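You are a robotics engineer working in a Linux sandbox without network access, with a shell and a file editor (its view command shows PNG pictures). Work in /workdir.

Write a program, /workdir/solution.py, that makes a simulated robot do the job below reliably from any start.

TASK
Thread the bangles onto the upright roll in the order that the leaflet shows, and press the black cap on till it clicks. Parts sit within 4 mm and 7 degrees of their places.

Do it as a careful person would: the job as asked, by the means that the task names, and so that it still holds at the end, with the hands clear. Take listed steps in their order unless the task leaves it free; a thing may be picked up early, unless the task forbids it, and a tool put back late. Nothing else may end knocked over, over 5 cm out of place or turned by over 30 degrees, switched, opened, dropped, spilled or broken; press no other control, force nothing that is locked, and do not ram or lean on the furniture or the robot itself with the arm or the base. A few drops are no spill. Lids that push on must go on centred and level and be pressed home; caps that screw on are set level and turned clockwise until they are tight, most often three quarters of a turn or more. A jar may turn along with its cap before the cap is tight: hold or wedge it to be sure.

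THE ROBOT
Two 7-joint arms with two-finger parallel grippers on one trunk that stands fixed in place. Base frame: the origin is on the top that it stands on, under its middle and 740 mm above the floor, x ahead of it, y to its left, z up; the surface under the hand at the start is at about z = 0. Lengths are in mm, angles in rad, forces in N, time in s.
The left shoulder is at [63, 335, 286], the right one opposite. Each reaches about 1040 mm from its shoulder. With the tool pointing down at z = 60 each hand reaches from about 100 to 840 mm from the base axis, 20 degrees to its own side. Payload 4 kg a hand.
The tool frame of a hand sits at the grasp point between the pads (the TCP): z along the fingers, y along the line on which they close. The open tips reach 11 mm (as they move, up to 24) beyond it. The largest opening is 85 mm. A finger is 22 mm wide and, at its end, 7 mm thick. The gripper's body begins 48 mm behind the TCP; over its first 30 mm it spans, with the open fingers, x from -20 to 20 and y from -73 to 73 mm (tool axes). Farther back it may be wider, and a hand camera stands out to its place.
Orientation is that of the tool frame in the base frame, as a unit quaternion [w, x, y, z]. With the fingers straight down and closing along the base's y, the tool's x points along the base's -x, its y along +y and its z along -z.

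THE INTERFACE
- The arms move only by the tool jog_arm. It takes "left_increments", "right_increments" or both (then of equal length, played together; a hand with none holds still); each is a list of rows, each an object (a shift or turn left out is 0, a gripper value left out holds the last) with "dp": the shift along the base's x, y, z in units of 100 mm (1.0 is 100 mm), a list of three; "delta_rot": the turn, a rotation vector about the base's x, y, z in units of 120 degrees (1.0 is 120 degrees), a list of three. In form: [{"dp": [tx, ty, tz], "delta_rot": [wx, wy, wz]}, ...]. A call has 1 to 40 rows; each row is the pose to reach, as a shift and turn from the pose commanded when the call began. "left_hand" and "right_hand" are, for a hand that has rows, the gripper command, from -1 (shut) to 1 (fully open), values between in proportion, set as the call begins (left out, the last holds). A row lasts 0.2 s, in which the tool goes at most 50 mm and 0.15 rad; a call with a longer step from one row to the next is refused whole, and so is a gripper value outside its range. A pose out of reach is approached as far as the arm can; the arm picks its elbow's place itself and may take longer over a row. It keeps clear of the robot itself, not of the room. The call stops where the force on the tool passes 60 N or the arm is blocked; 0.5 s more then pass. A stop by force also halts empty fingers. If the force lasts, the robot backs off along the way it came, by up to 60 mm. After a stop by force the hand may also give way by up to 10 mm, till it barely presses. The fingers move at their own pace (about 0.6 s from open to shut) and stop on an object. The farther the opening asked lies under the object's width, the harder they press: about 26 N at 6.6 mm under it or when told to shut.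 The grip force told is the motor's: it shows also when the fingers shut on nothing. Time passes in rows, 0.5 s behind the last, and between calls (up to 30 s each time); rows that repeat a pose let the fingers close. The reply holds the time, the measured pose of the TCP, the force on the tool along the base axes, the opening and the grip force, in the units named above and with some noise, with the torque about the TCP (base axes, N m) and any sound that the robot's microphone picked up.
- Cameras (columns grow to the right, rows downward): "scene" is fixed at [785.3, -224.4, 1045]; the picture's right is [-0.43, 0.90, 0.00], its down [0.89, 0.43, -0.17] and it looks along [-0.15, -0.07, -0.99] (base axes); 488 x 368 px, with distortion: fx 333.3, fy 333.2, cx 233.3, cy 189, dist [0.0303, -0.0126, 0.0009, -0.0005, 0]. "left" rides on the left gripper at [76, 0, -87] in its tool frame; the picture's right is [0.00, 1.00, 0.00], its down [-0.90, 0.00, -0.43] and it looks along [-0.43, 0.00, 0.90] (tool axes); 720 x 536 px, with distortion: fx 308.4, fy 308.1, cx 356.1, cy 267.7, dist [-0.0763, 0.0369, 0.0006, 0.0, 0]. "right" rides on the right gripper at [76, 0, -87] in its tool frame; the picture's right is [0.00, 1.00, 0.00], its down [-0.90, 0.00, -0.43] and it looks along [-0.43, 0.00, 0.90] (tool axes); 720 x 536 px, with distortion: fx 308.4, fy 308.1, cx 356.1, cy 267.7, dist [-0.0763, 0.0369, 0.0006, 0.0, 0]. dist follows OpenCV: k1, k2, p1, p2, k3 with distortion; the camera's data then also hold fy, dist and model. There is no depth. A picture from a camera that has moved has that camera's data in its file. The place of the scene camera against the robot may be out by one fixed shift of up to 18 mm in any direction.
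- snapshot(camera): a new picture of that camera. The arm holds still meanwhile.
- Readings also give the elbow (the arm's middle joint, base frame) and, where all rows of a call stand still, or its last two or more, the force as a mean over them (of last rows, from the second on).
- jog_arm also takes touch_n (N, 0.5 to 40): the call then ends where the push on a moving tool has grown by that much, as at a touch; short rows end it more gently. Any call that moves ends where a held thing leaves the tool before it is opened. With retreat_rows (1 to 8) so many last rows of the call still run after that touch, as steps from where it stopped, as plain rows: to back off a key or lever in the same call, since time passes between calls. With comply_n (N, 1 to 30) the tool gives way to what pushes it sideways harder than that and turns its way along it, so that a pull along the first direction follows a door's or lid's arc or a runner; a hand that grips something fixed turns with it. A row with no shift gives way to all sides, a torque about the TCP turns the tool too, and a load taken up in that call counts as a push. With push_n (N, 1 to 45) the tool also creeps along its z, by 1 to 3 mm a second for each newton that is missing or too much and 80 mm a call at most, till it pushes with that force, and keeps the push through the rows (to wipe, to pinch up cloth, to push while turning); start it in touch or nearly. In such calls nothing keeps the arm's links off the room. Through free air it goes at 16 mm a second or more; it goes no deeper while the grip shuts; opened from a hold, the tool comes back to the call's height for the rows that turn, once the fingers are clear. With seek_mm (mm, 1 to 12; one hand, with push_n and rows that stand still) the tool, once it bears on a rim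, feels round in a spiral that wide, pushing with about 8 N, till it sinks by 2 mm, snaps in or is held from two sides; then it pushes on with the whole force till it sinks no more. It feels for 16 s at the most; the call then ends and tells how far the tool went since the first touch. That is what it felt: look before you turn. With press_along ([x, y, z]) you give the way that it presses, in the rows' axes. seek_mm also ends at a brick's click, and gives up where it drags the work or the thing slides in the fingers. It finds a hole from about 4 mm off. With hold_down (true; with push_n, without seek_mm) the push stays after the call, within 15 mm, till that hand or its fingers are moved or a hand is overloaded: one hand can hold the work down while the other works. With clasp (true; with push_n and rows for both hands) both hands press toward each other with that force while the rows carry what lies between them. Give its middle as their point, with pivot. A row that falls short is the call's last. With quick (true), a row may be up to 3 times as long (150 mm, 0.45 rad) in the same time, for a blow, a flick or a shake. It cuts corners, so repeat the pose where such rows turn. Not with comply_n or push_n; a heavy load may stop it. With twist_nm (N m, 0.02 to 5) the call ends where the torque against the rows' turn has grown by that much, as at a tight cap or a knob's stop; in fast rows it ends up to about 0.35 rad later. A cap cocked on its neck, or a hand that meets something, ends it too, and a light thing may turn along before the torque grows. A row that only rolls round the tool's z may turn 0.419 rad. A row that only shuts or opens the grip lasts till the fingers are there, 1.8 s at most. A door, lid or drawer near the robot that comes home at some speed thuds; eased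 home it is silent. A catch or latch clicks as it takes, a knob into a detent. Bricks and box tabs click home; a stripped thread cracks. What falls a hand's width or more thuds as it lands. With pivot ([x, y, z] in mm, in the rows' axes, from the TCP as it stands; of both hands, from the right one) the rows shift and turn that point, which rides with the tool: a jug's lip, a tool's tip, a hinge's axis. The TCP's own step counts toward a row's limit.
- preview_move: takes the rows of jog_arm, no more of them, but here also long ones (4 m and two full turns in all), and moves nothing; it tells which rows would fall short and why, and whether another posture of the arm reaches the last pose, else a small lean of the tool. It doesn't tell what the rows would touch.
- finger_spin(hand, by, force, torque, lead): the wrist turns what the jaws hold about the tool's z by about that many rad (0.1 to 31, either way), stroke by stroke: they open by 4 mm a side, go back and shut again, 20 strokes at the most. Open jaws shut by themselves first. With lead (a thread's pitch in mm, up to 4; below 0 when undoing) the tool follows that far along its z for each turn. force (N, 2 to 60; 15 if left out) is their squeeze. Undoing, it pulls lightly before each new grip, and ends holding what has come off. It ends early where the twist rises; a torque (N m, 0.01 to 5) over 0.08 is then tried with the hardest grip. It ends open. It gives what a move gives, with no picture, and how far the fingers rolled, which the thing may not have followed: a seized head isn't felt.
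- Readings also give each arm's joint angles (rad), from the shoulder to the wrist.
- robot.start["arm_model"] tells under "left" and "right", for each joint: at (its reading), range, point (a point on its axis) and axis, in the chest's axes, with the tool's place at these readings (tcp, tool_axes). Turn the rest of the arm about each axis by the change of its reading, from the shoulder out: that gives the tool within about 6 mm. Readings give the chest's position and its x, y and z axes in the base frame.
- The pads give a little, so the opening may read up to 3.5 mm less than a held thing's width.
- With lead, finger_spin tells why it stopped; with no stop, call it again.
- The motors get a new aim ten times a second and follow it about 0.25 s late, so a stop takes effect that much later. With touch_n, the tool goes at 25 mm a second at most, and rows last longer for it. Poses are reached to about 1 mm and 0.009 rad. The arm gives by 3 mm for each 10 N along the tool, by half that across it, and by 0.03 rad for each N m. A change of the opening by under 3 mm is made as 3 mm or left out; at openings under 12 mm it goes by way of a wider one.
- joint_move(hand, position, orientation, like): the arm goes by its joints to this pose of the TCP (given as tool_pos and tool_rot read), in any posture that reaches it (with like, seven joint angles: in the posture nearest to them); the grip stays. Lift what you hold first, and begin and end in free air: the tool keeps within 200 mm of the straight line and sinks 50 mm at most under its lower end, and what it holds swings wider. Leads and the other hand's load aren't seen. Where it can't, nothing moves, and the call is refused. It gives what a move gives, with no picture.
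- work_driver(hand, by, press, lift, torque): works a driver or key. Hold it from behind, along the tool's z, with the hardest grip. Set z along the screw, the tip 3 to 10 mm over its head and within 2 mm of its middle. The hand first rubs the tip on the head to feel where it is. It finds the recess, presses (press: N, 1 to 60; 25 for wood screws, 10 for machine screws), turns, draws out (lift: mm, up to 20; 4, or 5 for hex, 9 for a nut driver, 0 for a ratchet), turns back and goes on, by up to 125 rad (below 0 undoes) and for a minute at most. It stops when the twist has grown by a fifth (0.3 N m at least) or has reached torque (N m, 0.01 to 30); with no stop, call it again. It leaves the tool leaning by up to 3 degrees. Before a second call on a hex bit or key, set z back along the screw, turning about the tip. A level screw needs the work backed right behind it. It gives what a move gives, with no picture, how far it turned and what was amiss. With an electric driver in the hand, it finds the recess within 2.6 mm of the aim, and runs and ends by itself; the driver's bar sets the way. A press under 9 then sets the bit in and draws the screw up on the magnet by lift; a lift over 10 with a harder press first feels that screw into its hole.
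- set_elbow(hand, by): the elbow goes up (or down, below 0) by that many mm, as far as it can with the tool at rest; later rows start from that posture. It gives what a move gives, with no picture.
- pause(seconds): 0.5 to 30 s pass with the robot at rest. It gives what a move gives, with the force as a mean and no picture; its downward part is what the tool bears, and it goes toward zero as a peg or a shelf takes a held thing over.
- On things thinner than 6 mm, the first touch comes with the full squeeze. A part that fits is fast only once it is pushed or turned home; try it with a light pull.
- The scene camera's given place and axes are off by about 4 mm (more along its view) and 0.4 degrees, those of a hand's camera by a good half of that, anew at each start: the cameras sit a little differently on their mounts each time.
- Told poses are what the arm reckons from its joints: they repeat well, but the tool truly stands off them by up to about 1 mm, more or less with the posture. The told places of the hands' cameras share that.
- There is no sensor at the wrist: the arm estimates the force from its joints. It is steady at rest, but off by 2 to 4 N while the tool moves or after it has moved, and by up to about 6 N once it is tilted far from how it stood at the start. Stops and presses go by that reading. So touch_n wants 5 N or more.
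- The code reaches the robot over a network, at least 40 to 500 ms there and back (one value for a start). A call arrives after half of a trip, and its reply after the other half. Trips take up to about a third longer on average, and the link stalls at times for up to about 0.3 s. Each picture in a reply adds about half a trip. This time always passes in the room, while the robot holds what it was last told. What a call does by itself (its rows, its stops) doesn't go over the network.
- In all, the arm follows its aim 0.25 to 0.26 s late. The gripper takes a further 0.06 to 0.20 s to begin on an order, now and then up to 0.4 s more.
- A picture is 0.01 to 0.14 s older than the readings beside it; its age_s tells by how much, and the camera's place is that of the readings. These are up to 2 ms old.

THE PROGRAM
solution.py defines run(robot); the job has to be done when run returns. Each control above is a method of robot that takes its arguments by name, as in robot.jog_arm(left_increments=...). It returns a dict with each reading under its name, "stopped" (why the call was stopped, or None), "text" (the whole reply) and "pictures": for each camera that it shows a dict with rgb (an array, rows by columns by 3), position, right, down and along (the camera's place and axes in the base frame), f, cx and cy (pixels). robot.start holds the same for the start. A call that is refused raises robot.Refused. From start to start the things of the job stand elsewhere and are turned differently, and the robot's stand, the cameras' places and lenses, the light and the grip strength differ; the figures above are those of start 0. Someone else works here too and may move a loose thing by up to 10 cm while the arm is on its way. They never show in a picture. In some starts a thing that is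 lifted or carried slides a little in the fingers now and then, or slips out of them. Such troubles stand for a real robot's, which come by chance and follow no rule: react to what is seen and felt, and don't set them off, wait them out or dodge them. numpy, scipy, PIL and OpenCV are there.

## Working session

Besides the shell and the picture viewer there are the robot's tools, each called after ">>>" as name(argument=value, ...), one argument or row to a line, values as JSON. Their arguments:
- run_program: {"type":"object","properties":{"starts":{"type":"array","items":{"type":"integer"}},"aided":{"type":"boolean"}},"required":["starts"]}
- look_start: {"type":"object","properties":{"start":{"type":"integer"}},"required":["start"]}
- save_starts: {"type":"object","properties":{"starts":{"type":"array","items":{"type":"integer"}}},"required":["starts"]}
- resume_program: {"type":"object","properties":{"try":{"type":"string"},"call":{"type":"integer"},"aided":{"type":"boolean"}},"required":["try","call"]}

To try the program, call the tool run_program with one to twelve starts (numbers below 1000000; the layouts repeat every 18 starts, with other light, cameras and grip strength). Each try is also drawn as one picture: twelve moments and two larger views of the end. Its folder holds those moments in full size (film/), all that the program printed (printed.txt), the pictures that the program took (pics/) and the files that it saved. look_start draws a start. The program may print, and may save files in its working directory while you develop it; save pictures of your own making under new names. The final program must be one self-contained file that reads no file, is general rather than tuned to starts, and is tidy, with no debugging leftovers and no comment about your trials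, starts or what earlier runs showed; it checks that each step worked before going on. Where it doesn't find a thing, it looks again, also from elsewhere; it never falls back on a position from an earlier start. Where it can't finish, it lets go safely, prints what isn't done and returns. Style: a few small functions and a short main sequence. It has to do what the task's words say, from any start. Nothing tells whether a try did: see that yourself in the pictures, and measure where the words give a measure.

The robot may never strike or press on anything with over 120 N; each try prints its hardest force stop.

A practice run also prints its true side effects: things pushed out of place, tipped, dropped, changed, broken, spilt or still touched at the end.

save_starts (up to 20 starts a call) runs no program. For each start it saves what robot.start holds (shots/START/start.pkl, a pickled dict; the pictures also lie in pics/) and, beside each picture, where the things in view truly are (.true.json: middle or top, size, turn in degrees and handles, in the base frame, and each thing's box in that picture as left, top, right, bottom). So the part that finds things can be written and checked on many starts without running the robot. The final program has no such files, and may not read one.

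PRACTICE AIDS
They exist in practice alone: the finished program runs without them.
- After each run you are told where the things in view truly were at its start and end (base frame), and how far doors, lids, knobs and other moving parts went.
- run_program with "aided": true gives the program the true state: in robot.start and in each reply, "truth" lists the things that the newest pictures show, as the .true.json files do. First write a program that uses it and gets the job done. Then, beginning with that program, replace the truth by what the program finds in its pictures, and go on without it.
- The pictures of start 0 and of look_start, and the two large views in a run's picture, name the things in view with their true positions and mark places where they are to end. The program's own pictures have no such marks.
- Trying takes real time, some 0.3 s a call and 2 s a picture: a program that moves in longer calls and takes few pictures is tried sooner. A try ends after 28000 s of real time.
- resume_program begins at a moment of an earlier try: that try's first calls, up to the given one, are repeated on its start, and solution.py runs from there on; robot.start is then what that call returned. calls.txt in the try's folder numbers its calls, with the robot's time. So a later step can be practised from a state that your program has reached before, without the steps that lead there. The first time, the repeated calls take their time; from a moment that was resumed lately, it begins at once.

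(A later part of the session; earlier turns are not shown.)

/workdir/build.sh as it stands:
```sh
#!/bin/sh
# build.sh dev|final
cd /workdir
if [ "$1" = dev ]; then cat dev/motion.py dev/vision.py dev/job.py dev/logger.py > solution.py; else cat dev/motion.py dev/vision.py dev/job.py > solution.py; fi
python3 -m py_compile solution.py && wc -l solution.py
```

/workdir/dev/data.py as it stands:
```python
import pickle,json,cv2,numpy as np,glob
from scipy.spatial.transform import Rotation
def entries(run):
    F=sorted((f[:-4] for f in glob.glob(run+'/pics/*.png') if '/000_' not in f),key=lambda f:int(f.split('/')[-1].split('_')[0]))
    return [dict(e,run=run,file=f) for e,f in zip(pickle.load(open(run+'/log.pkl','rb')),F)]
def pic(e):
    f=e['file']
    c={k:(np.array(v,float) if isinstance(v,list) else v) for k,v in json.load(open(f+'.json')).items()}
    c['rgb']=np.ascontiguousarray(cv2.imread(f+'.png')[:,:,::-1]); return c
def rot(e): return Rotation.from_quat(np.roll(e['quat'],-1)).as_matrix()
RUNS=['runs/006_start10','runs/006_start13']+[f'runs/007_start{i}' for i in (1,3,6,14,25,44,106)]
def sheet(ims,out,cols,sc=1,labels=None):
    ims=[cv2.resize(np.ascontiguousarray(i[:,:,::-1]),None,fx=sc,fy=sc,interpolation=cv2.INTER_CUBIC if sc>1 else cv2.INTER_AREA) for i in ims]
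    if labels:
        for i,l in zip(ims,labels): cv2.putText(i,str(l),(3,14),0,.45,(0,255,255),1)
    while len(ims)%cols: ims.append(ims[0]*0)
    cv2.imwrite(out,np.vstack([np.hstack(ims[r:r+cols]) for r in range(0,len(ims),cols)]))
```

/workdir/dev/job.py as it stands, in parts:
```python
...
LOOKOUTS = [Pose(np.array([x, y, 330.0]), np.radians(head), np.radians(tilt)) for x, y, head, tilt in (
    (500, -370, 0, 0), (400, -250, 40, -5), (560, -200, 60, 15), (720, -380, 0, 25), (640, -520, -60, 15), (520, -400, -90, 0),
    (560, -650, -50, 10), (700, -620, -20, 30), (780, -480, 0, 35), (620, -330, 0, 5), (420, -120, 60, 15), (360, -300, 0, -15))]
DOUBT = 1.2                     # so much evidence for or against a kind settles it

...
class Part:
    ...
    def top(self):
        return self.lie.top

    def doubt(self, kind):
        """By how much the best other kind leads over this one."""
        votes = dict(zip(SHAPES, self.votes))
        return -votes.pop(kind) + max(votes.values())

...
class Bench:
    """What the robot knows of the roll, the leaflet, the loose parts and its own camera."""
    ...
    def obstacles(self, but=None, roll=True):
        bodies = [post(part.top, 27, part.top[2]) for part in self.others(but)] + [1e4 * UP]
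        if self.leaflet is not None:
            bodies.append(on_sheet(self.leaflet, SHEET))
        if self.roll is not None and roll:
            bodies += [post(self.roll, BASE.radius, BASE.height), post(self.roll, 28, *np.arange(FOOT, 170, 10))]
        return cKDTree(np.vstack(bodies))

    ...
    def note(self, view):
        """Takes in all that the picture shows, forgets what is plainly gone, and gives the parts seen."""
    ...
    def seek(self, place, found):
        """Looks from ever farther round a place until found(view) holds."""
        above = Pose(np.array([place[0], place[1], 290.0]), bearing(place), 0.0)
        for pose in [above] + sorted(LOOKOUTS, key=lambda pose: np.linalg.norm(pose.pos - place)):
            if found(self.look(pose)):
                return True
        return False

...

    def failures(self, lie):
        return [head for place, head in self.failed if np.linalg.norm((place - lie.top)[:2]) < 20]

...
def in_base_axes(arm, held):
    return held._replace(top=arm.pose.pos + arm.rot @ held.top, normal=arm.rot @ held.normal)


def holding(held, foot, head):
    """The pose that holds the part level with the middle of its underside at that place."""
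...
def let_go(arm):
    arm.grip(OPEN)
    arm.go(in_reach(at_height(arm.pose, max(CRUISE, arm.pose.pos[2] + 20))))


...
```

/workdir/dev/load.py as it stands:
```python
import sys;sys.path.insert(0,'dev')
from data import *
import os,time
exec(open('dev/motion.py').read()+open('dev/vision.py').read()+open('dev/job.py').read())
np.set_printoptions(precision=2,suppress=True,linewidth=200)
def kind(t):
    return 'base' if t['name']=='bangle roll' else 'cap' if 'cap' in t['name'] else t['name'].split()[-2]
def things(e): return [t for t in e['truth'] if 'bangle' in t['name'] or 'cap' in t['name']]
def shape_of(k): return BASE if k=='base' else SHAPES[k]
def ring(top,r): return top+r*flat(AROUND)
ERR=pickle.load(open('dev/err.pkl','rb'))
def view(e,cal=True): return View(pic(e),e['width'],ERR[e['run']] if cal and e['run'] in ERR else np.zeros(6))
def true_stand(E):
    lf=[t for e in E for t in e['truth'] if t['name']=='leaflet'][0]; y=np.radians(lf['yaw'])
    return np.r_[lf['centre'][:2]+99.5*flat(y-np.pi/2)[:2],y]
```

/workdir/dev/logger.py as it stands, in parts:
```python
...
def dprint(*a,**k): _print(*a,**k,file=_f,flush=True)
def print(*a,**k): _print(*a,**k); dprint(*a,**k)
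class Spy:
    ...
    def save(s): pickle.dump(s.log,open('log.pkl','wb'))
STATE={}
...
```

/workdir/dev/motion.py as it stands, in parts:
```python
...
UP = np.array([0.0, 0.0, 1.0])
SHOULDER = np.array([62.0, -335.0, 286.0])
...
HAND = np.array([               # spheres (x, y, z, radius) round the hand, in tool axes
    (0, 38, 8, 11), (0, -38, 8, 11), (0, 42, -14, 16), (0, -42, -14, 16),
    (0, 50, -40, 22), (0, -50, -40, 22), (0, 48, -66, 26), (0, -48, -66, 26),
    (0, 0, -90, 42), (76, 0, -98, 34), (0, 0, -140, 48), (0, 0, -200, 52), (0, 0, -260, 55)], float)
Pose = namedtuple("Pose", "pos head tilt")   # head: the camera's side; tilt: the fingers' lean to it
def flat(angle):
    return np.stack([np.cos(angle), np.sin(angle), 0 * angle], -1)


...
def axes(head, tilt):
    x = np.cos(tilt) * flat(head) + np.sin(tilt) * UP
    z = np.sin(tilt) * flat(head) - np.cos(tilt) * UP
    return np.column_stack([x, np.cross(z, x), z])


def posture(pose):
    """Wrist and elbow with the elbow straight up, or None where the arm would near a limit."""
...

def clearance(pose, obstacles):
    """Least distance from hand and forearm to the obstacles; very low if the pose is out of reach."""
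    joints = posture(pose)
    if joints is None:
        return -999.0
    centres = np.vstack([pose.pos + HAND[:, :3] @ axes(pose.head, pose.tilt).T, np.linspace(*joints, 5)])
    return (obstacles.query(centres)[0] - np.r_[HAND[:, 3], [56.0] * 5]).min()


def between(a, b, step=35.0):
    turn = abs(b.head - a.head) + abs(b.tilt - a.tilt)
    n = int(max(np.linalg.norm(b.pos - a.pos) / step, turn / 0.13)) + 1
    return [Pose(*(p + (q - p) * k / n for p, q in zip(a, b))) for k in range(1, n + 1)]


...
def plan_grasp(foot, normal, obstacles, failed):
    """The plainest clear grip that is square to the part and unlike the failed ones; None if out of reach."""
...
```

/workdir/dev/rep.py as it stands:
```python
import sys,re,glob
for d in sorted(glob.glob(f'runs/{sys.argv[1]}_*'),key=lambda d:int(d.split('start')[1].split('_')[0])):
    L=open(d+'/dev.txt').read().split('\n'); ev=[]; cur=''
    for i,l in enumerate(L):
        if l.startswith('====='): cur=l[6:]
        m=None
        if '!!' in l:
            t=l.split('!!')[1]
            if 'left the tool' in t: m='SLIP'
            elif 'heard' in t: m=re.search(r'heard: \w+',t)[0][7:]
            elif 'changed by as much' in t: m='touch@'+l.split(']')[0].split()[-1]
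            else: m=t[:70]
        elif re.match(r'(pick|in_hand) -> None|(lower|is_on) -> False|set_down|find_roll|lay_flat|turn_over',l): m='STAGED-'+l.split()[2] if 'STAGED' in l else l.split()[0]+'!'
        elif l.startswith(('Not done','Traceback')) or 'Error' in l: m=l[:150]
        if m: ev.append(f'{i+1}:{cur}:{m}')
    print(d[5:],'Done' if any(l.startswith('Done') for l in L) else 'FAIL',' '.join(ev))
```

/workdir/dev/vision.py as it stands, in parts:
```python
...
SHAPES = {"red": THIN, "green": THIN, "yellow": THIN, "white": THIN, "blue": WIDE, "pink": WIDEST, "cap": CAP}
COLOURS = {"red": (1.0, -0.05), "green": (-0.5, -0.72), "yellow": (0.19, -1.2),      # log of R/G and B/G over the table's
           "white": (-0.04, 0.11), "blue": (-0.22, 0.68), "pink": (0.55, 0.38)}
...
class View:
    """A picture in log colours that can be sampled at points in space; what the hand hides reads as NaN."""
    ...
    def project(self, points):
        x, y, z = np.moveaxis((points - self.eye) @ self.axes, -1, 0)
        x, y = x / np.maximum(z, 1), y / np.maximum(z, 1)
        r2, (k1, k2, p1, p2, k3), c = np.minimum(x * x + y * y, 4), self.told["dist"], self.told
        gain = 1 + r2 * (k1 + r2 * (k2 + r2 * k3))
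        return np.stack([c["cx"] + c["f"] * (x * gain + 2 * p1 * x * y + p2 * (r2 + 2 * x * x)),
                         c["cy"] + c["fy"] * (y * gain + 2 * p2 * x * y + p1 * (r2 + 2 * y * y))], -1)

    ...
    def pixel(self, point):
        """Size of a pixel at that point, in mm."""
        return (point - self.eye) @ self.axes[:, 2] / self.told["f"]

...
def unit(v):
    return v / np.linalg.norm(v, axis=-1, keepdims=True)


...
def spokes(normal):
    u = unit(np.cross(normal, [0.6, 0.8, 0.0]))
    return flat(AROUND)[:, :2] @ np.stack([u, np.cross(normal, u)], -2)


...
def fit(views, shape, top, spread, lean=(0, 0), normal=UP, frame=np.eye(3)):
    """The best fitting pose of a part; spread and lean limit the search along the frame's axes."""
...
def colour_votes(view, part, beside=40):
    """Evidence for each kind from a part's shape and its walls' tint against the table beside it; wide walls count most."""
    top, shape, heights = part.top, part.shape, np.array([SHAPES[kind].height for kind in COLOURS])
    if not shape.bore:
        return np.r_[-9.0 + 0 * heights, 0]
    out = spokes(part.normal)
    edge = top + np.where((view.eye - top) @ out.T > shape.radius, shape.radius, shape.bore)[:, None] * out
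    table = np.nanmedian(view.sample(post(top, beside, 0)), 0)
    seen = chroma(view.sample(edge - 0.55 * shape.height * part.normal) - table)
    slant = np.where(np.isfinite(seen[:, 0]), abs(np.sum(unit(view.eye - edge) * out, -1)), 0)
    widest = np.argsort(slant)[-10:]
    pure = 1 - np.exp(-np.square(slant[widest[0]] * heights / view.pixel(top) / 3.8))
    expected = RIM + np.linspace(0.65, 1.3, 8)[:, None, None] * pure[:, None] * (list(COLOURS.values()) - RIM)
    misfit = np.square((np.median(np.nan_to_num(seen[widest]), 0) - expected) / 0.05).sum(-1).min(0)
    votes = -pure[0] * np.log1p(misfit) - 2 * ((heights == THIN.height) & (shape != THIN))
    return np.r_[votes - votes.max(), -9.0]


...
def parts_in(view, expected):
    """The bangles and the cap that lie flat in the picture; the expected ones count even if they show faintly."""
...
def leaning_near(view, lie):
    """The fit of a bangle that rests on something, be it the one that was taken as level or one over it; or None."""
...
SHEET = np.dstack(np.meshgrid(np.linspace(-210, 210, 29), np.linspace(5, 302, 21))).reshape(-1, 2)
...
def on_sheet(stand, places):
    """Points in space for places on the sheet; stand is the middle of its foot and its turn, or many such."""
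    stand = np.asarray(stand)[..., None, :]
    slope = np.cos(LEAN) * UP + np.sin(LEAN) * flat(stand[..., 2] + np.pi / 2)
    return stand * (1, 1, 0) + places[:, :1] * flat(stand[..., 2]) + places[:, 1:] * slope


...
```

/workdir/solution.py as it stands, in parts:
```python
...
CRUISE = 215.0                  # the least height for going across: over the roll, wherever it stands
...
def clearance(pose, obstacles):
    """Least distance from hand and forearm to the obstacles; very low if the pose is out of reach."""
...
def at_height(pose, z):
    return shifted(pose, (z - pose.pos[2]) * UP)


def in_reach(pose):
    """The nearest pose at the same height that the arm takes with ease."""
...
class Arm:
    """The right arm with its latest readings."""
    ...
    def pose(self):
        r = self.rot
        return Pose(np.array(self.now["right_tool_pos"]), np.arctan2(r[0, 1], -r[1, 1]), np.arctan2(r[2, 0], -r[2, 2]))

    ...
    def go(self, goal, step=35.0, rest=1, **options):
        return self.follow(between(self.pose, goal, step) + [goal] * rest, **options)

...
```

```bash
cd /workdir; cat > /tmp/l3.py <<'E'
import cv2,glob,json,numpy as np,sys
exec(open('/workdir/dev/motion.py').read()+open('/workdir/dev/vision.py').read()+open('/workdir/dev/job.py').read())
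np.set_printoptions(precision=1,suppress=True,linewidth=200)
run='/workdir/runs/023_start78904'
y=np.radians(134); stand=np.r_[np.array([343,-575])+99.5*flat(y-np.pi/2)[:2],y]; tree=cKDTree(on_sheet(stand,SHEET))
ims=[]
for k in (232,235,240,243,248,251,255,259):
    f=f'{run}/pics/{k}_right.json'; c=json.load(open(f)); P={k:np.array(v) if isinstance(v,list) else v for k,v in c.items()}; P['rgb']=cv2.imread(f[:-4]+'png')[...,::-1].copy()
    v=View(P,69,np.zeros(6)); r,d,a=(P[k] for k in('right','down','along'))
    X=unit(-0.9*d-0.43*a); Z=unit(-0.43*d+0.9*a); p=Pose(P['position']-76*X+87*Z,np.arctan2(r[0],-r[1]),np.arctan2(X[2],-Z[2]))
    j=posture(p); up=tree.query(np.linspace(j[1],SHOULDER,12))[0].min() if j else np.nan
    L=[q for q in parts_in(v,[]) if np.linalg.norm(q.top[:2]-(955,-514))<25]
    print(k,'upper',round(up),[(q.top,q.shape.height,round(q.score,2),colour_votes(v,q)[:6]) for q in L], [leaning_near(v,q) for q in L] if p.pos[2]<100 else '')
    u,w=v.project(np.array([955,-514,4.0])).astype(int); h=80 if p.pos[2]<100 else 45
    ims.append(cv2.resize(P['rgb'][w-h:w+h,u-h:u+h],(240,240),interpolation=cv2.INTER_CUBIC))
cv2.imwrite('/workdir/v/far.png',np.vstack([np.hstack(ims[0::2]),np.hstack(ims[1::2])])[...,::-1])
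E
OMP_NUM_THREADS=1 python3 /tmp/l3.py
```

```text
232 upper 129 [(array([ 954.1, -512. ,    8. ]), 8, np.float64(0.54), array([-0.1, -0.1,  0. , -0.1, -0.1, -0.1]))] 
235 upper 116 [(array([ 954.5, -512.3,    8. ]), 8, np.float64(0.5), array([-1. , -0.9,  0. , -1.1, -1.5, -1.5]))] [None]
240 upper 138 [(array([ 955.2, -511.9,    8. ]), 8, np.float64(0.57), array([-0.3, -0.2,  0. , -0.3, -0.4, -0.4]))] 
243 upper 115 [(array([ 954.8, -512.1,    8. ]), 8, np.float64(0.5), array([-0.7, -0.7,  0. , -0.8, -1.3, -1.2]))] [None]
248 upper 128 [(array([ 954. , -511.9,    8. ]), 8, np.float64(0.55), array([-0.1, -0.1,  0. , -0.1, -0.1, -0.1]))] 
251 upper 130 [(array([ 955.4, -512.5,    8. ]), 8, np.float64(0.52), array([-1.9, -0.6,  0. , -1.6, -2.4, -2.3]))] [None]
255 upper 112 [(array([ 953.3, -512.6,    8. ]), 8, np.float64(0.55), array([-0.2, -0.2,  0. , -0.2, -0.4, -0.4]))] 
259 upper 96 [(array([ 953.8, -512.6,    8. ]), 8, np.float64(0.51), array([-1.2,  0. , -0. , -0.8, -1.7, -1.6]))] [None]
```

View /workdir/v/far.png

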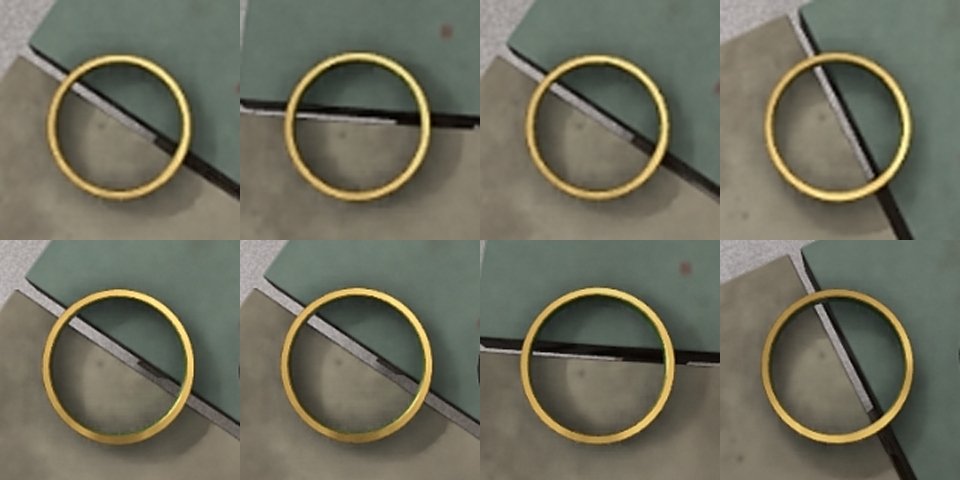

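```bash
cd /workdir
./build.sh dev && cat >> solution.py <<'E'

def _run(robot):
    arm=Arm(robot)
    def show(tag):
        r=robot.snapshot(camera='scene'); print(tag,arm.pose.pos,'elbow',arm.now['right_elbow'],'model',(posture(arm.pose) or [0,0])[1],[(t['centre'],t['yaw']) for t in r['truth'] if t['name']=='leaflet'])
    show('hover'); p=arm.pose
    for z in (44,25,64):
        arm.go(at_height(p,z),touch_n=7); show('down')
    arm.go(in_reach(at_height(p,CRUISE))); show('up')
E
```

```text
976 solution.py
```

>>> resume_program(
  try="023_start78904",
  call=222,
  aided=true,
)

```text
start 78904: the program ran to its end; ended at 498 s after 9 calls; force stops 0; side effects: none; picture: runs/025_start78904/film.png
truly, at the start (base frame, mm): bangle roll middle [597.0, -422.0, 81.0], turned 135.0 degrees; wide blue bangle middle [433.0, -245.0, 7.0], turned -175.0 degrees; red bangle middle [739.0, -503.0, 4.0], turned -43.0 degrees; green bangle middle [955.0, -514.0, 4.0], turned -145.0 degrees; yellow bangle middle [648.0, -274.0, 4.0], turned 128.0 degrees; white bangle middle [420.0, -415.0, 4.0], turned -121.0 degrees; red bangle middle [758.0, -383.0, 4.0], turned 135.0 degrees; wide pink bangle middle [527.0, -203.0, 10.0], turned 52.0 degrees; red bangle middle [534.0, -538.0, 4.0], turned -104.0 degrees; white bangle middle [345.0, -294.0, 4.0], turned -73.0 degrees; yellow bangle middle [750.0, -633.0, 4.0], turned -22.0 degrees; green bangle middle [443.0, -119.0, 4.0], turned -131.0 degrees; red bangle middle [518.0, -326.0, 4.0], turned -124.0 degrees; wide blue bangle middle [841.0, -447.0, 7.0], turned 122.0 degrees; black roll cap middle [636.0, -600.0, 7.0], turned -38.0 degrees; leaflet middle [343.0, -575.0, 133.0],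 turned 134.0 degrees
truly, at the end (base frame, mm): bangle roll middle [597.0, -422.0, 81.0], turned 135.0 degrees; wide blue bangle middle [433.0, -245.0, 7.0], turned -175.0 degrees; red bangle middle [739.0, -503.0, 4.0], turned -43.0 degrees; green bangle middle [955.0, -514.0, 4.0], turned -145.0 degrees; yellow bangle middle [597.0, -422.0, 113.0], turned 113.0 degrees; white bangle middle [596.0, -421.0, 62.0], turned -122.0 degrees; wide pink bangle middle [597.0, -422.0, 83.0], turned 25.0 degrees; red bangle middle [597.0, -422.0, 97.0], turned -88.0 degrees; white bangle middle [597.0, -422.0, 105.0], turned -89.0 degrees; yellow bangle middle [598.0, -422.0, 54.0], turned -10.0 degrees; green bangle middle [597.0, -422.0, 46.0], turned -174.0 degrees; red bangle middle [596.0, -421.0, 69.0], turned -133.0 degrees; black roll cap middle [636.0, -600.0, 7.0], turned -38.0 degrees; stepped side middle [899.0, -732.0, 94.0], turned 135.0 degrees; stepped side middle [936.0, -769.0, 94.0], turned 135.0 degrees; panel holder middle [936.0, -769.0, 9.0], turned 135.0 degrees
truly, parts that move: air knob turns from 0 (shut) to 90 (open) degrees: 0 at the start, 0 to 0 on the way, 0 at the end
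hover [ 944.9 -517.1   64.3] elbow [432.1, -516.1, 351.9] model [ 447.4 -482.9  368.8] []
down [ 945.1 -516.9   44.6] elbow [433.1, -517.2, 339.1] model [ 449.7 -483.5  356. ] []
down [ 945.1 -516.8   23.7] elbow [435.2, -517.0, 322.0] model [ 451.6 -484.5  341.6] []
down [ 945.  -517.4   64.8] elbow [431.0, -516.0, 353.0] model [ 447.2 -483.3  368.8] []
up [ 934.7 -514.8  214.7] elbow [413.9, -501.9, 433.9] model [ 424.4 -474.8  448.5] []
```

```bash
cd /workdir && ./build.sh final
```

```text
905 solution.py
```

```bash
cd /workdir && ./build.sh dev && cat >> solution.py <<'E'

def _run(robot):
    arm=Arm(robot); p=arm.pose
    y=np.radians(134); tree=cKDTree(on_sheet(np.r_[np.array([343,-575])+99.5*flat(y-np.pi/2)[:2],y],SHEET))
    def gap(): return round(tree.query(np.linspace(arm.now['right_elbow'],SHOULDER,40))[0].min())
    def leaflet():
        arm.go(in_reach(at_height(p,CRUISE))); arm.go(in_reach(Pose(np.array([850,-500,260.]),-0.9,0.3)))
        r=robot.snapshot(camera='right'); print('  leaflet',[(t['centre'],t['yaw']) for t in r['truth'] if t['name']=='leaflet'])
    print('hover gap',gap()); leaflet()
    arm.go(in_reach(at_height(p,CRUISE))); arm.go(p); arm.go(at_height(p,23.5),touch_n=7); print('grasp gap',gap(),arm.now['right_elbow']); leaflet()
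E
sed -i 's/Pose(np.array(\[850,-500,260.\]),-0.9,0.3)/Pose(np.array([620,-430,300.]),-1.0,-0.3)/' solution.py
```

```text
976 solution.py
```

>>> resume_program(
  try="023_start78904",
  call=222,
  aided=true,
)

```text
start 78904: the program ran to its end; ended at 512 s after 9 calls; force stops 0; side effects: none; picture: runs/026_start78904/film.png
truly, at the start (base frame, mm): bangle roll middle [597.0, -422.0, 81.0], turned 135.0 degrees; wide blue bangle middle [433.0, -245.0, 7.0], turned -175.0 degrees; red bangle middle [739.0, -503.0, 4.0], turned -43.0 degrees; green bangle middle [955.0, -514.0, 4.0], turned -145.0 degrees; yellow bangle middle [648.0, -274.0, 4.0], turned 128.0 degrees; white bangle middle [420.0, -415.0, 4.0], turned -121.0 degrees; red bangle middle [758.0, -383.0, 4.0], turned 135.0 degrees; wide pink bangle middle [527.0, -203.0, 10.0], turned 52.0 degrees; red bangle middle [534.0, -538.0, 4.0], turned -104.0 degrees; white bangle middle [345.0, -294.0, 4.0], turned -73.0 degrees; yellow bangle middle [750.0, -633.0, 4.0], turned -22.0 degrees; green bangle middle [443.0, -119.0, 4.0], turned -131.0 degrees; red bangle middle [518.0, -326.0, 4.0], turned -124.0 degrees; wide blue bangle middle [841.0, -447.0, 7.0], turned 122.0 degrees; black roll cap middle [636.0, -600.0, 7.0], turned -38.0 degrees; leaflet middle [343.0, -575.0, 133.0], turned 134.0 degrees
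truly, at the end (base frame, mm): bangle roll middle [597.0, -422.0, 81.0], turned 135.0 degrees; wide blue bangle middle [433.0, -245.0, 7.0], turned -175.0 degrees; red bangle middle [739.0, -503.0, 4.0], turned -43.0 degrees; green bangle middle [955.0, -514.0, 4.0], turned -145.0 degrees; yellow bangle middle [597.0, -422.0, 113.0], turned 113.0 degrees; white bangle middle [596.0, -421.0, 62.0], turned -122.0 degrees; red bangle middle [596.0, -422.0, 38.0], turned 132.0 degrees; wide pink bangle middle [597.0, -422.0, 83.0], turned 25.0 degrees; red bangle middle [597.0, -422.0, 97.0], turned -88.0 degrees; white bangle middle [597.0, -422.0, 105.0], turned -89.0 degrees; yellow bangle middle [598.0, -422.0, 54.0], turned -10.0 degrees; green bangle middle [597.0, -422.0, 46.0], turned -174.0 degrees; red bangle middle [596.0, -421.0, 69.0], turned -133.0 degrees; wide blue bangle middle [597.0, -422.0, 27.0], turned 118.0 degrees; black roll cap middle [636.0, -600.0, 7.0], turned -38.0 degrees; leaflet middle [342.0, -578.0, 133.0], turned 135.0 degrees
hover gap 82
  leaflet [([343.0, -575.0, 133.0], 134.0)]
grasp gap 77 [435.9, -516.0, 321.0]
  leaflet [([342.0, -578.0, 133.0], 135.0)]
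```

```bash
cd /workdir && ./build.sh final
```

```text
905 solution.py
```

```bash
cd /workdir; cat > /tmp/u.py <<'E'
exec(open('dev/load.py').read())
import json,glob
rng=np.random.default_rng(0)
for s in range(18):
    T={}
    for f in glob.glob(f'/workdir/shots/{s}/**/*.true.json',recursive=True):
        J=json.load(open(f)); J=J if isinstance(J,list) else J.get('things',J)
        for t in J: T[(t['name'],tuple(t.get('centre') or t.get('top')))]=t
    lf=[t for t in T.values() if t['name']=='leaflet']
    if not lf:
        L=[t for r in glob.glob('runs/0*/log.pkl') if int(r.split('start')[1][:-8])%18==s for e in pickle.load(open(r,'rb')) for t in e.get('truth') or [] if t['name']=='leaflet']
        if not L: print(s,'none'); continue
        lf=L
    y=np.radians(lf[0]['yaw']); stand=np.r_[np.array(lf[0]['centre'][:2])+99.5*flat(y-np.pi/2)[:2],y]; tree=cKDTree(on_sheet(stand,SHEET))
    P=np.array([c for (n,c) in T if ('bangle' in n or 'roll cap' in n) and n!='bangle roll'])*(1,1,0)
    def gap(p): return tree.query(np.linspace(posture(p)[1],SHOULDER,30))[0].min()
    G=[gap(plan_grasp(f,UP,tree,[])) for f in P]
    M=[(f+100*flat(a)) for f in P[np.argsort(G)[:3]] for a in np.arange(0,6.2,1.05)]
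    GM=[gap(g) for f in M if (g:=plan_grasp(f,UP,tree,[]))]
    print(s,'shoulder',round(tree.query(SHOULDER)[0]),'grasps',np.sort(G)[:3].round(),P[np.argmin(G)][:2],'moved',np.sort(GM)[:3].round(),'lookouts',round(min(gap(in_reach(p)) for p in LOOKOUTS)))
E
OMP_NUM_THREADS=1 python3 /tmp/u.py; sed -n 1,40p dev/t_replay.py | cut -c1-200
```

```text
0 shoulder 231 grasps [126. 148. 166.] [ 675. -719.] moved [111. 118. 132.] lookouts 213
1 shoulder 162 grasps [116. 125. 134.] [ 571. -718.] moved [ 90.  95. 102.] lookouts 154
2 shoulder 177 grasps [110. 121. 128.] [ 698. -636.] moved [ 96. 105. 108.] lookouts 164
3 shoulder 204 grasps [130. 154. 169.] [ 651. -749.] moved [113. 118. 123.] lookouts 194
4 shoulder 305 grasps [159. 183. 222.] [ 655. -735.] moved [150. 158. 161.] lookouts 278
5 shoulder 218 grasps [155. 161. 163.] [ 630. -641.] moved [127. 139. 144.] lookouts 202
6 shoulder 178 grasps [101. 113. 120.] [ 563. -780.] moved [82. 82. 83.] lookouts 166
7 shoulder 255 grasps [148. 162. 176.] [ 654. -657.] moved [115. 124. 139.] lookouts 231
8 shoulder 301 grasps [191. 215. 224.] [ 710. -639.] moved [166. 172. 192.] lookouts 275
9 shoulder 149 grasps [ 89. 105. 113.] [ 620. -719.] moved [74. 76. 76.] lookouts 139
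10 shoulder 161 grasps [ 99. 113. 116.] [ 751. -632.] moved [ 89.  89. 102.] lookouts 150
11 shoulder 266 grasps [181. 208. 210.] [ 719. -638.] moved [158. 171. 175.] lookouts 247
12 shoulder 179 grasps [128. 129. 137.] [ 787. -609.] moved [105. 113. 116.] lookouts 168
13 shoulder 204 grasps [106. 127. 138.] [ 617. -770.] moved [82. 99. 99.] lookouts 189
14 shoulder 315 grasps [197. 214. 238.] [ 652. -677.] moved [167. 168. 191.] lookouts 288
15 shoulder 160 grasps [124. 125. 135.] [ 669. -591.] moved [111. 114. 115.] lookouts 151
16 shoulder 292 grasps [178. 206. 212.] [ 736. -600.] moved [157. 166. 169.] lookouts 265
17 shoulder 229 grasps [146. 189. 194.] [ 644. -747.] moved [122. 127. 138.] lookouts 217
# replays the pictures of dev runs through Bench.note and lists weak or wrong kinds, leaning and upturned alarms at the low looks
exec(open('dev/load.py').read())
import glob
for run in sorted(sum((glob.glob(f'runs/{n}_*') for n in sys.argv[1].split(',')),[]))[int(sys.argv[2])::2]:
    E=entries(run); b=Bench(None); it=iter(E); b.look=lambda pose: view(next(it),False); b.survey(); out=[]
    T={tuple(t['centre']):t for e in E[:6] for t in things(e) if kind(t)!='base'}.values()
    for p in b.parts:
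        t=min(T,key=lambda t:np.linalg.norm((t['centre']-p.top)[:2])); d=np.linalg.norm((t['centre']-p.top)[:2])
        if d>6 or p.doubt(kind(t))>0: out.append((min(SHAPES,key=p.doubt),kind(t) if d<15 else 'FP',round(d),round(float(p.doubt(kind(t))),1)))
    M=[];A=[];D=[];G=[];TT=[];RE=[]
    for e in E:
        if not e['truth']: continue
        low=e['tag'].startswith(('close_in','hover','dlow')) and e['pos'][2]<120
        if e['tag'].startswith(('close_in','hover','dlow','dhigh','dropped','slanting')):
            v=View(pic(e),e['width'],b.error); seen=b.note(v)
            G+=[(e['file'][-9:-6],p.top.round().tolist()) for p in seen if min(np.linalg.norm((p.top-t['centre'])[:2]) for t in things(e) or [dict(centre=(0,0,0))])>15]
            RE+=[np.linalg.norm((b.roll-t['centre'])[:2]) for t in things(e) if kind(t)=='base' and e['tag'].startswith('slanting')]
            if low:
                t=min(things(e),key=lambda t:np.linalg.norm(np.array(t['centre'])-e['pos'])); P=[p for p in seen if np.linalg.norm((p.top-t['centre'])[:2])<(10 if t['tilt']%180<3 else 30)]
                if np.linalg.norm((np.array(t['centre'])-e['pos'])[:2])>40: continue
                M.append((round(float(-P[0].doubt(kind(t))),1) if P else -99,kind(t)))
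                if P:
                    lie=P[0].lie; t0=time.time(); l=leaning_near(v,lie) if lie.shape.bore else upturned_near(v,lie); TT.append(time.time()-t0)
                    if l or 3<t['tilt']<177: A.append((kind(t),t['tilt'],l if not isinstance(l,Fit) else round(float(min(np.linalg.norm((l.top+l.foot)/2-t['centre']) for t in things(e))),1)))
                    else: D.append(np.linalg.norm((lie.top-t['centre'])[:2]))
    print(run[5:],len(T),out,sorted(M)[:2],'alarm',A,'ghost',G[:4],len(G),f"err {max(D,default=0):.1f} roll {max(RE,default=0):.1f} t {max(TT,default=0):.1f}",flush=True)
```

```bash
cd /workdir && python3 - <<'E'
p='dev/motion.py'; s=open(p).read()
old=s[s.index("def clearance("):s.index("def between(")]
s=s.replace(old,'''def clearance(pose, obstacles):
    """Least distance from hand, forearm and upper arm to the obstacles; very low if the pose is out of reach."""
    joints = posture(pose)
    if joints is None:
        return -999.0
    hand = pose.pos + HAND[:, :3] @ axes(pose.head, pose.tilt).T
    centres = np.vstack([hand, np.linspace(*joints, 5), np.linspace(joints[1], SHOULDER, 9)[1:-1]])
    return (obstacles.query(centres)[0] - np.r_[HAND[:, 3], [56.0] * 5, [88.0] * 7]).min()


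''')
open(p,'w').write(s)
E
export OMP_NUM_THREADS=1; sed -i 's/np.sort(GM)\[:3\].round(),/np.sort(GM)[:3].round(),"room",round(min(clearance(g,tree) for f in list(P)+M if (g:=plan_grasp(f,UP,tree,[])))),/' /tmp/u.py
cat > /tmp/c.py <<'E'
exec(open('dev/load.py').read())
import glob
O=[]
for run in sorted(sum((glob.glob(f'runs/{n}_*') for n in ('009','010','016','017','020','024')),[])):
    for e in entries(run):
        if not e['truth'] or not e['tag'].startswith(('close_in','hover')): continue
        T=[t for t in things(e) if kind(t) in COLOURS and t['tilt']%180<2 and t['centre'][2]<=SHAPES[kind(t)].height/2+1]
        if not T: continue
        v=View(pic(e),e['width'],e['error'] if e.get('error') is not None else np.zeros(6))
        for t in sorted(T,key=lambda t:np.linalg.norm((np.array(t['centre'])-e['pos'])[:2]))[:1]:
            if np.linalg.norm((np.array(t['centre'])-e['pos'])[:2])>45: continue
            k=kind(t); f=fit([v],SHAPES[k],np.array([*t['centre'][:2],SHAPES[k].height]),(1.5,1.5,0)); vo=colour_votes(v,f); i=list(SHAPES).index(k)
            out=spokes(UP); edge=f.top+np.where((v.eye-f.top)@out.T>28,28,25)[:,None]*out; sl=np.sort(abs(np.sum(unit(v.eye-edge)*out,-1)))[-10]
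            O.append((sl,v.pixel(f.top),vo[i]-np.delete(vo,i).max(),i))
np.save('/tmp/c.npy',O)
E
python3 /tmp/u.py | grep -E "^(1|2|6|9|10|13) " & python3 /tmp/c.py; wait; python3 - <<'E'
import numpy as np
O=np.load('/tmp/c.npy'); O=O[O[:,3]<4]
for low in (1,0):
    A=O[(O[:,1]<0.7)==low]
    for a,b in ((0,.12),(.12,.16),(.16,.2),(.2,.25),(.25,.3),(.3,.4),(.4,1)):
        m=A[(A[:,0]>=a)&(A[:,0]<b),2]
        if len(m): print('low' if low else 'high',a,b,len(m),np.sort(m)[:4].round(1),np.median(m).round(1))
E
```

```text
1 shoulder 162 grasps [116. 125. 134.] [ 571. -718.] moved [ 90. 101. 102.] room -1 lookouts 154
2 shoulder 177 grasps [110. 121. 128.] [ 698. -636.] moved [103. 105. 108.] room 16 lookouts 164
6 shoulder 178 grasps [101. 113. 120.] [ 563. -780.] moved [100. 100. 101.] room -14 lookouts 166
9 shoulder 149 grasps [101. 105. 113.] [ 620. -719.] moved [ 90. 100. 101.] room 3 lookouts 139
10 shoulder 161 grasps [ 99. 113. 116.] [ 751. -632.] moved [ 98.  99. 102.] room 12 lookouts 150
13 shoulder 204 grasps [106. 127. 138.] [ 617. -770.] moved [92. 99. 99.] room 6 lookouts 189
low 0.12 0.16 1 [-0.8] -0.8
low 0.16 0.2 3 [-0.7  0.3  0.5] 0.3
low 0.2 0.25 2 [1.  1.8] 1.4
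low 0.25 0.3 9 [1.9 2.1 2.2 2.2] 2.3
low 0.3 0.4 17 [1.8 3.1 3.1 3.2] 3.7
low 0.4 1 296 [-6.3 -4.9 -3.9 -2.2] 4.4
high 0 0.12 21 [-0. -0. -0. -0.] 0.0
high 0.12 0.16 18 [-0.1 -0.1 -0.1 -0.1] 0.0
high 0.16 0.2 31 [-0.4 -0.3 -0.1 -0.1] 0.2
high 0.2 0.25 15 [-0.3  0.   0.1  0.1] 0.4
high 0.25 0.3 250 [-1.2 -1.1 -1.1 -1. ] 0.7
high 0.3 0.4 5 [1.  1.1 1.4 1.7] 1.4
```

```bash
cd /workdir && python3 - <<'E'
def sub(p,*pairs):
    s=open(p).read()
    for a,b in pairs:
        assert s.count(a)==1,(p,a)
        s=s.replace(a,b)
    open(p,'w').write(s)
sub('dev/vision.py',('''    votes = -pure[0] * np.log1p(misfit) - 2 *''','''    trust = pure[0] if slant[widest[0]] > 0.22 else 0           # along its axis a bangle shows only its rim
    votes = -trust * np.log1p(misfit) - 2 *'''))
sub('dev/job.py',('''    def failures(self, lie):''','''    def settle(self, part, kind):
        """Looks at a part from elsewhere for as long as it is unclear whether it is of that kind."""
        def clear():
            return part not in self.parts or abs(part.doubt(kind)) > DOUBT
        if not clear():
            self.seek(part.top, lambda view: self.note(view) and clear())

    def failures(self, lie):'''),
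('''            return held
    let_go(bench.arm)
''','''            return held
    let_go(bench.arm)
    bench.settle(part, kind)
'''),
('''    (560, -650, -50, 10), (700, -620, -20, 30), (780, -480, 0, 35), (620, -330, 0, 5), (420, -120, 60, 15), (360, -300, 0, -15))]''','''    (560, -650, -50, 10), (700, -620, -20, 30), (780, -480, 0, 35), (620, -330, 0, 5), (420, -120, 60, 15),
    (360, -300, 0, -15))]'''))
E
cat > dev/h_far.py <<'E'

_find=Bench.find
def _wiped(self,kind):
    if kind=='green' and not STATE.get(('wiped',self.stack)):
        STATE['wiped',self.stack]=1
        for p in self.parts:
            if p.top[0]>870: p.votes=p.votes*0; p.votes[-1]=-9; dprint('set_down STAGED wipe',p.top)
    return _find(self,kind)
Bench.find=_wiped
E
OMP_NUM_THREADS=1 python3 dev/t_replay.py 009,020 0 2>&1 | cut -c1-170 & OMP_NUM_THREADS=1 python3 dev/t_replay.py 009,020 1 2>&1 | cut -c1-170; wait; ./build.sh dev && cat dev/h_far.py >> solution.py
```

```text
009_start12 14 [('yellow', 'green', 2, 0.5)] [(4.9, 'white'), (5.0, 'white')] alarm [] ghost [] 0 err 1.0 roll 0.9 t 3.8
009_start4 14 [] [(5.2, 'white'), (5.3, 'white')] alarm [] ghost [] 0 err 2.2 roll 1.5 t 3.6
009_start7 14 [] [(2.0, 'green'), (5.0, 'white')] alarm [] ghost [('284', [982.0, -838.0, 8.0])] 1 err 2.1 roll 1.1 t 3.8
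009_start9 14 [] [(4.1, 'green'), (5.0, 'white')] alarm [] ghost [] 0 err 1.5 roll 0.9 t 4.0
020_start23 14 [('yellow', 'green', 2, 1.0), ('yellow', 'green', 7, 0.5), ('white', 'blue', 9, 0.9)] [(2.0, 'blue'), (3.8, 'green')] alarm [('green', 0, 1.8)] ghost [] 0 
009_start11 14 [('white', 'FP', 542, 2.7)] [(4.5, 'green'), (5.0, 'white')] alarm [] ghost [] 0 err 1.4 roll 0.9 t 3.6
009_start2 14 [('yellow', 'green', 2, 0.1)] [(5.1, 'white'), (5.2, 'red')] alarm [] ghost [] 0 err 1.5 roll 1.4 t 4.2
009_start5 14 [('white', 'FP', 545, 0.3)] [(2.0, 'blue'), (3.8, 'yellow')] alarm [('blue', 0, 5.8)] ghost [] 0 err 1.2 roll 0.9 t 3.8
009_start8 14 [('yellow', 'green', 1, 0.8), ('yellow', 'green', 0, 0.0)] [(3.9, 'red'), (5.2, 'white')] alarm [] ghost [] 0 err 1.3 roll 1.6 t 3.9
020_start21 14 [('yellow', 'green', 5, 0.3)] [(-7.2, 'green'), (4.6, 'white')] alarm [('red', 0, 2.3), ('green', 167, 3.0)] ghost [] 0 err 2.0 roll 2.3 t 3.7
020_start65 14 [('yellow', 'green', 2, 1.3)] [(-2.0, 'white'), (0.3, 'blue')] alarm [('white', 15, 1.2), ('blue', 16, 2.2)] ghost [] 0 err 2.0 roll 1.4 t 4.0
987 solution.py
```

>>> run_program(
  starts=[78904,27],
  aided=true,
)

```text
start 78904: the program ran to its end; ended at 617 s after 304 calls; force stops 0; side effects: none; picture: runs/027_start78904/film.png
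truly, at the start (base frame, mm): bangle roll middle [597.0, -422.0, 81.0], turned 135.0 degrees; wide blue bangle middle [433.0, -245.0, 7.0], turned -175.0 degrees; red bangle middle [739.0, -503.0, 4.0], turned -43.0 degrees; green bangle middle [955.0, -514.0, 4.0], turned -145.0 degrees; yellow bangle middle [648.0, -274.0, 4.0], turned 128.0 degrees; white bangle middle [420.0, -415.0, 4.0], turned -121.0 degrees; red bangle middle [758.0, -383.0, 4.0], turned 135.0 degrees; wide pink bangle middle [527.0, -203.0, 10.0], turned 52.0 degrees; red bangle middle [534.0, -538.0, 4.0], turned -104.0 degrees; white bangle middle [345.0, -294.0, 4.0], turned -73.0 degrees; yellow bangle middle [750.0, -633.0, 4.0], turned -22.0 degrees; green bangle middle [443.0, -119.0, 4.0], turned -131.0 degrees; red bangle middle [518.0, -326.0, 4.0], turned -124.0 degrees; wide blue bangle middle [841.0, -447.0, 7.0], turned 122.0 degrees; black roll cap middle [636.0, -600.0, 7.0], turned -38.0 degrees; leaflet middle [343.0, -575.0, 133.0], turned 134.0 degrees
truly, at the end (base frame, mm): bangle roll middle [597.0, -422.0, 81.0], turned 135.0 degrees; wide blue bangle middle [597.0, -421.0, 140.0], turned 160.0 degrees; red bangle middle [597.0, -422.0, 129.0], turned -39.0 degrees; yellow bangle middle [597.0, -422.0, 113.0], turned 113.0 degrees; white bangle middle [598.0, -422.0, 62.0], turned -119.0 degrees; wide pink bangle middle [596.0, -422.0, 83.0], turned 28.0 degrees; red bangle middle [597.0, -421.0, 69.0], turned -91.0 degrees; white bangle middle [597.0, -421.0, 105.0], turned -90.0 degrees; yellow bangle middle [597.0, -422.0, 54.0], turned -10.0 degrees; green bangle middle [597.0, -423.0, 46.0], turned -172.0 degrees; red bangle middle [598.0, -422.0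, 97.0], turned -176.0 degrees; wide blue bangle middle [596.0, -421.0, 27.0], turned 118.0 degrees; black roll cap middle [597.0, -422.0, 158.0], turned -21.0 degrees; leaflet middle [343.0, -575.0, 133.0], turned 134.0 degrees
truly, parts that move: air knob turns from 0 (shut) to 90 (open) degrees: 0 at the start, 0 to 0 on the way, 0 at the end
Done: the bangles are on in the leaflet's order, and the cap has clicked.

start 27: the program ran to its end; ended at 535 s after 271 calls; force stops 0; side effects: none; picture: runs/027_start27/film.png
truly, at the start (base frame, mm): bangle roll middle [597.0, -422.0, 81.0], turned 135.0 degrees; wide blue bangle middle [485.0, -218.0, 7.0], turned -4.0 degrees; red bangle middle [816.0, -361.0, 4.0], turned 105.0 degrees; green bangle middle [899.0, -451.0, 4.0], turned -9.0 degrees; yellow bangle middle [530.0, -308.0, 4.0], turned 130.0 degrees; white bangle middle [476.0, -377.0, 4.0], turned 23.0 degrees; red bangle middle [720.0, -318.0, 4.0], turned -4.0 degrees; wide pink bangle middle [332.0, -242.0, 10.0], turned -97.0 degrees; red bangle middle [619.0, -720.0, 4.0], turned -38.0 degrees; white bangle middle [384.0, -339.0, 4.0], turned 75.0 degrees; yellow bangle middle [513.0, -517.0, 4.0], turned -139.0 degrees; green bangle middle [603.0, -231.0, 4.0], turned 148.0 degrees; red bangle middle [410.0, -432.0, 4.0], turned -137.0 degrees; wide blue bangle middle [749.0, -465.0, 7.0], turned 25.0 degrees; black roll cap middle [656.0, -609.0, 7.0], turned -26.0 degrees; leaflet middle [334.0, -567.0, 133.0], turned 134.0 degrees
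truly, at the end (base frame, mm): bangle roll middle [597.0, -422.0, 81.0], turned 135.0 degrees; wide blue bangle middle [596.0, -421.0, 27.0], turned -25.0 degrees; green bangle middle [597.0, -422.0, 121.0], turned -10.0 degrees; yellow bangle middle [598.0, -423.0, 113.0], turned 115.0 degrees; white bangle middle [597.0, -422.0, 62.0], turned 4.0 degrees; red bangle middle [597.0, -423.0, 69.0], turned -18.0 degrees; wide pink bangle middle [597.0, -422.0, 83.0], turned -126.0 degrees; red bangle middle [597.0, -422.0, 129.0], turned -13.0 degrees; white bangle middle [597.0, -423.0, 105.0], turned 67.0 degrees; yellow bangle middle [597.0, -423.0, 54.0], turned -129.0 degrees; green bangle middle [597.0, -423.0, 46.0], turned 129.0 degrees; red bangle middle [597.0, -422.0, 97.0], turned -140.0 degrees; wide blue bangle middle [598.0, -423.0, 140.0], turned 25.0 degrees; black roll cap middle [597.0, -422.0, 158.0], turned -11.0 degrees; leaflet middle [334.0, -567.0, 133.0], turned 134.0 degrees
truly, parts that move: air knob turns from 0 (shut) to 90 (open) degrees: 0 at the start, 0 to 0 on the way, 0 at the end
Done: the bangles are on in the leaflet's order, and the cap has clicked.
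```

```bash
cd /workdir && ./build.sh final; python3 dev/rep.py 027; for d in runs/027_*; do grep -A26 "STAGED" $d/dev.txt | grep -E "STAGED|^note |^find|^pick|PIC" | cut -c1-140 | tail -22; done
```

```text
916 solution.py
027_start27 Done 60:blue:thud 106:green:STAGED-wipe 387:green:STAGED-wipe 535:cap:snap
027_start78904 Done 106:green:STAGED-wipe 107:green:STAGED-wipe 226:red:pick! 402:green:STAGED-wipe 403:green:STAGED-wipe 445:green:pick! 468:green:find_roll! 602:cap:snap
set_down STAGED wipe [ 899.  -451.4    8. ]
find -> green[ 604. -231.]m1.0 
  #55 PIC 19 hover pick put_on
note -> [blue[ 750. -466.]m6.9 red[ 721. -319.]m3.0 green[ 604. -231.]m1.5 yellow[ 531. -308.]m3.9] 
  #58 PIC 20 hover pick put_on
note -> [red[ 721. -319.]m4.6 green[ 603. -231.]m6.6] 
pick -> Fit([-0.5 -0.6 13.5] n[  -0.2    0.4 -100. ] s0.39) 
  #63 PIC 21 thread put_on run
  #66 PIC 22 lower thread put_on
set_down STAGED wipe [ 899.  -451.4    8. ]
find -> red[ 899. -451.]m-0.0 
  #191 PIC 59 hover pick put_on
note -> [red[ 899. -451.]m-0.0 blue[ 750. -465.]m3.5] 
  #194 PIC 60 hover pick put_on
note -> [green[ 899. -451.]m2.2] 
pick -> Fit([-6.   0.5 16. ] n[ 45.4   0.3 -89.1] s0.47) 
  #199 PIC 61 thread put_on run
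  #202 PIC 62 lower thread put_on
set_down STAGED wipe [1132.4   49.1    8. ]
find -> green[ 444. -119.]m1.7 
  #55 PIC 19 hover pick put_on
note -> [red[ 518. -326.]m5.8 yellow[ 648. -274.]m5.6 blue[ 433. -245.]m5.5 green[ 443. -120.]m2.5 pink[ 527. -203.]m4.8 white[ 345. -295.]m
  #58 PIC 20 hover pick put_on
note -> [green[ 443. -120.]m7.0 pink[ 527. -203.]m7.0] 
pick -> Fit([-0.7 -0.4 14.2] n[   1.1   -0.1 -100. ] s0.44) 
  #63 PIC 21 thread put_on run
  #66 PIC 22 lower thread put_on
set_down STAGED wipe [ 954.3 -514.1    8. ]
set_down STAGED wipe [1132.4   49.1    8. ]
find -> red[ 954. -514.]m-0.0 
  #198 PIC 61 hover pick put_on
note -> [red[ 955. -514.]m-0.0] 
  #201 PIC 62 hover pick put_on
note -> [red[ 955. -514.]m-0.0] 
  #205 PIC 63 seek settle pick
note -> [red[ 739. -503.]m2.0 cap[ 636. -600.]m11.0] 
  #207 PIC 64 seek settle pick
note -> [yellow[ 955. -514.]m0.2 red[ 739. -503.]m2.0] 
  #209 PIC 65 seek settle pick
note -> [yellow[ 955. -514.]m0.3 red[ 740. -503.]m2.3 white[1136.   47.]m0.3] 
```

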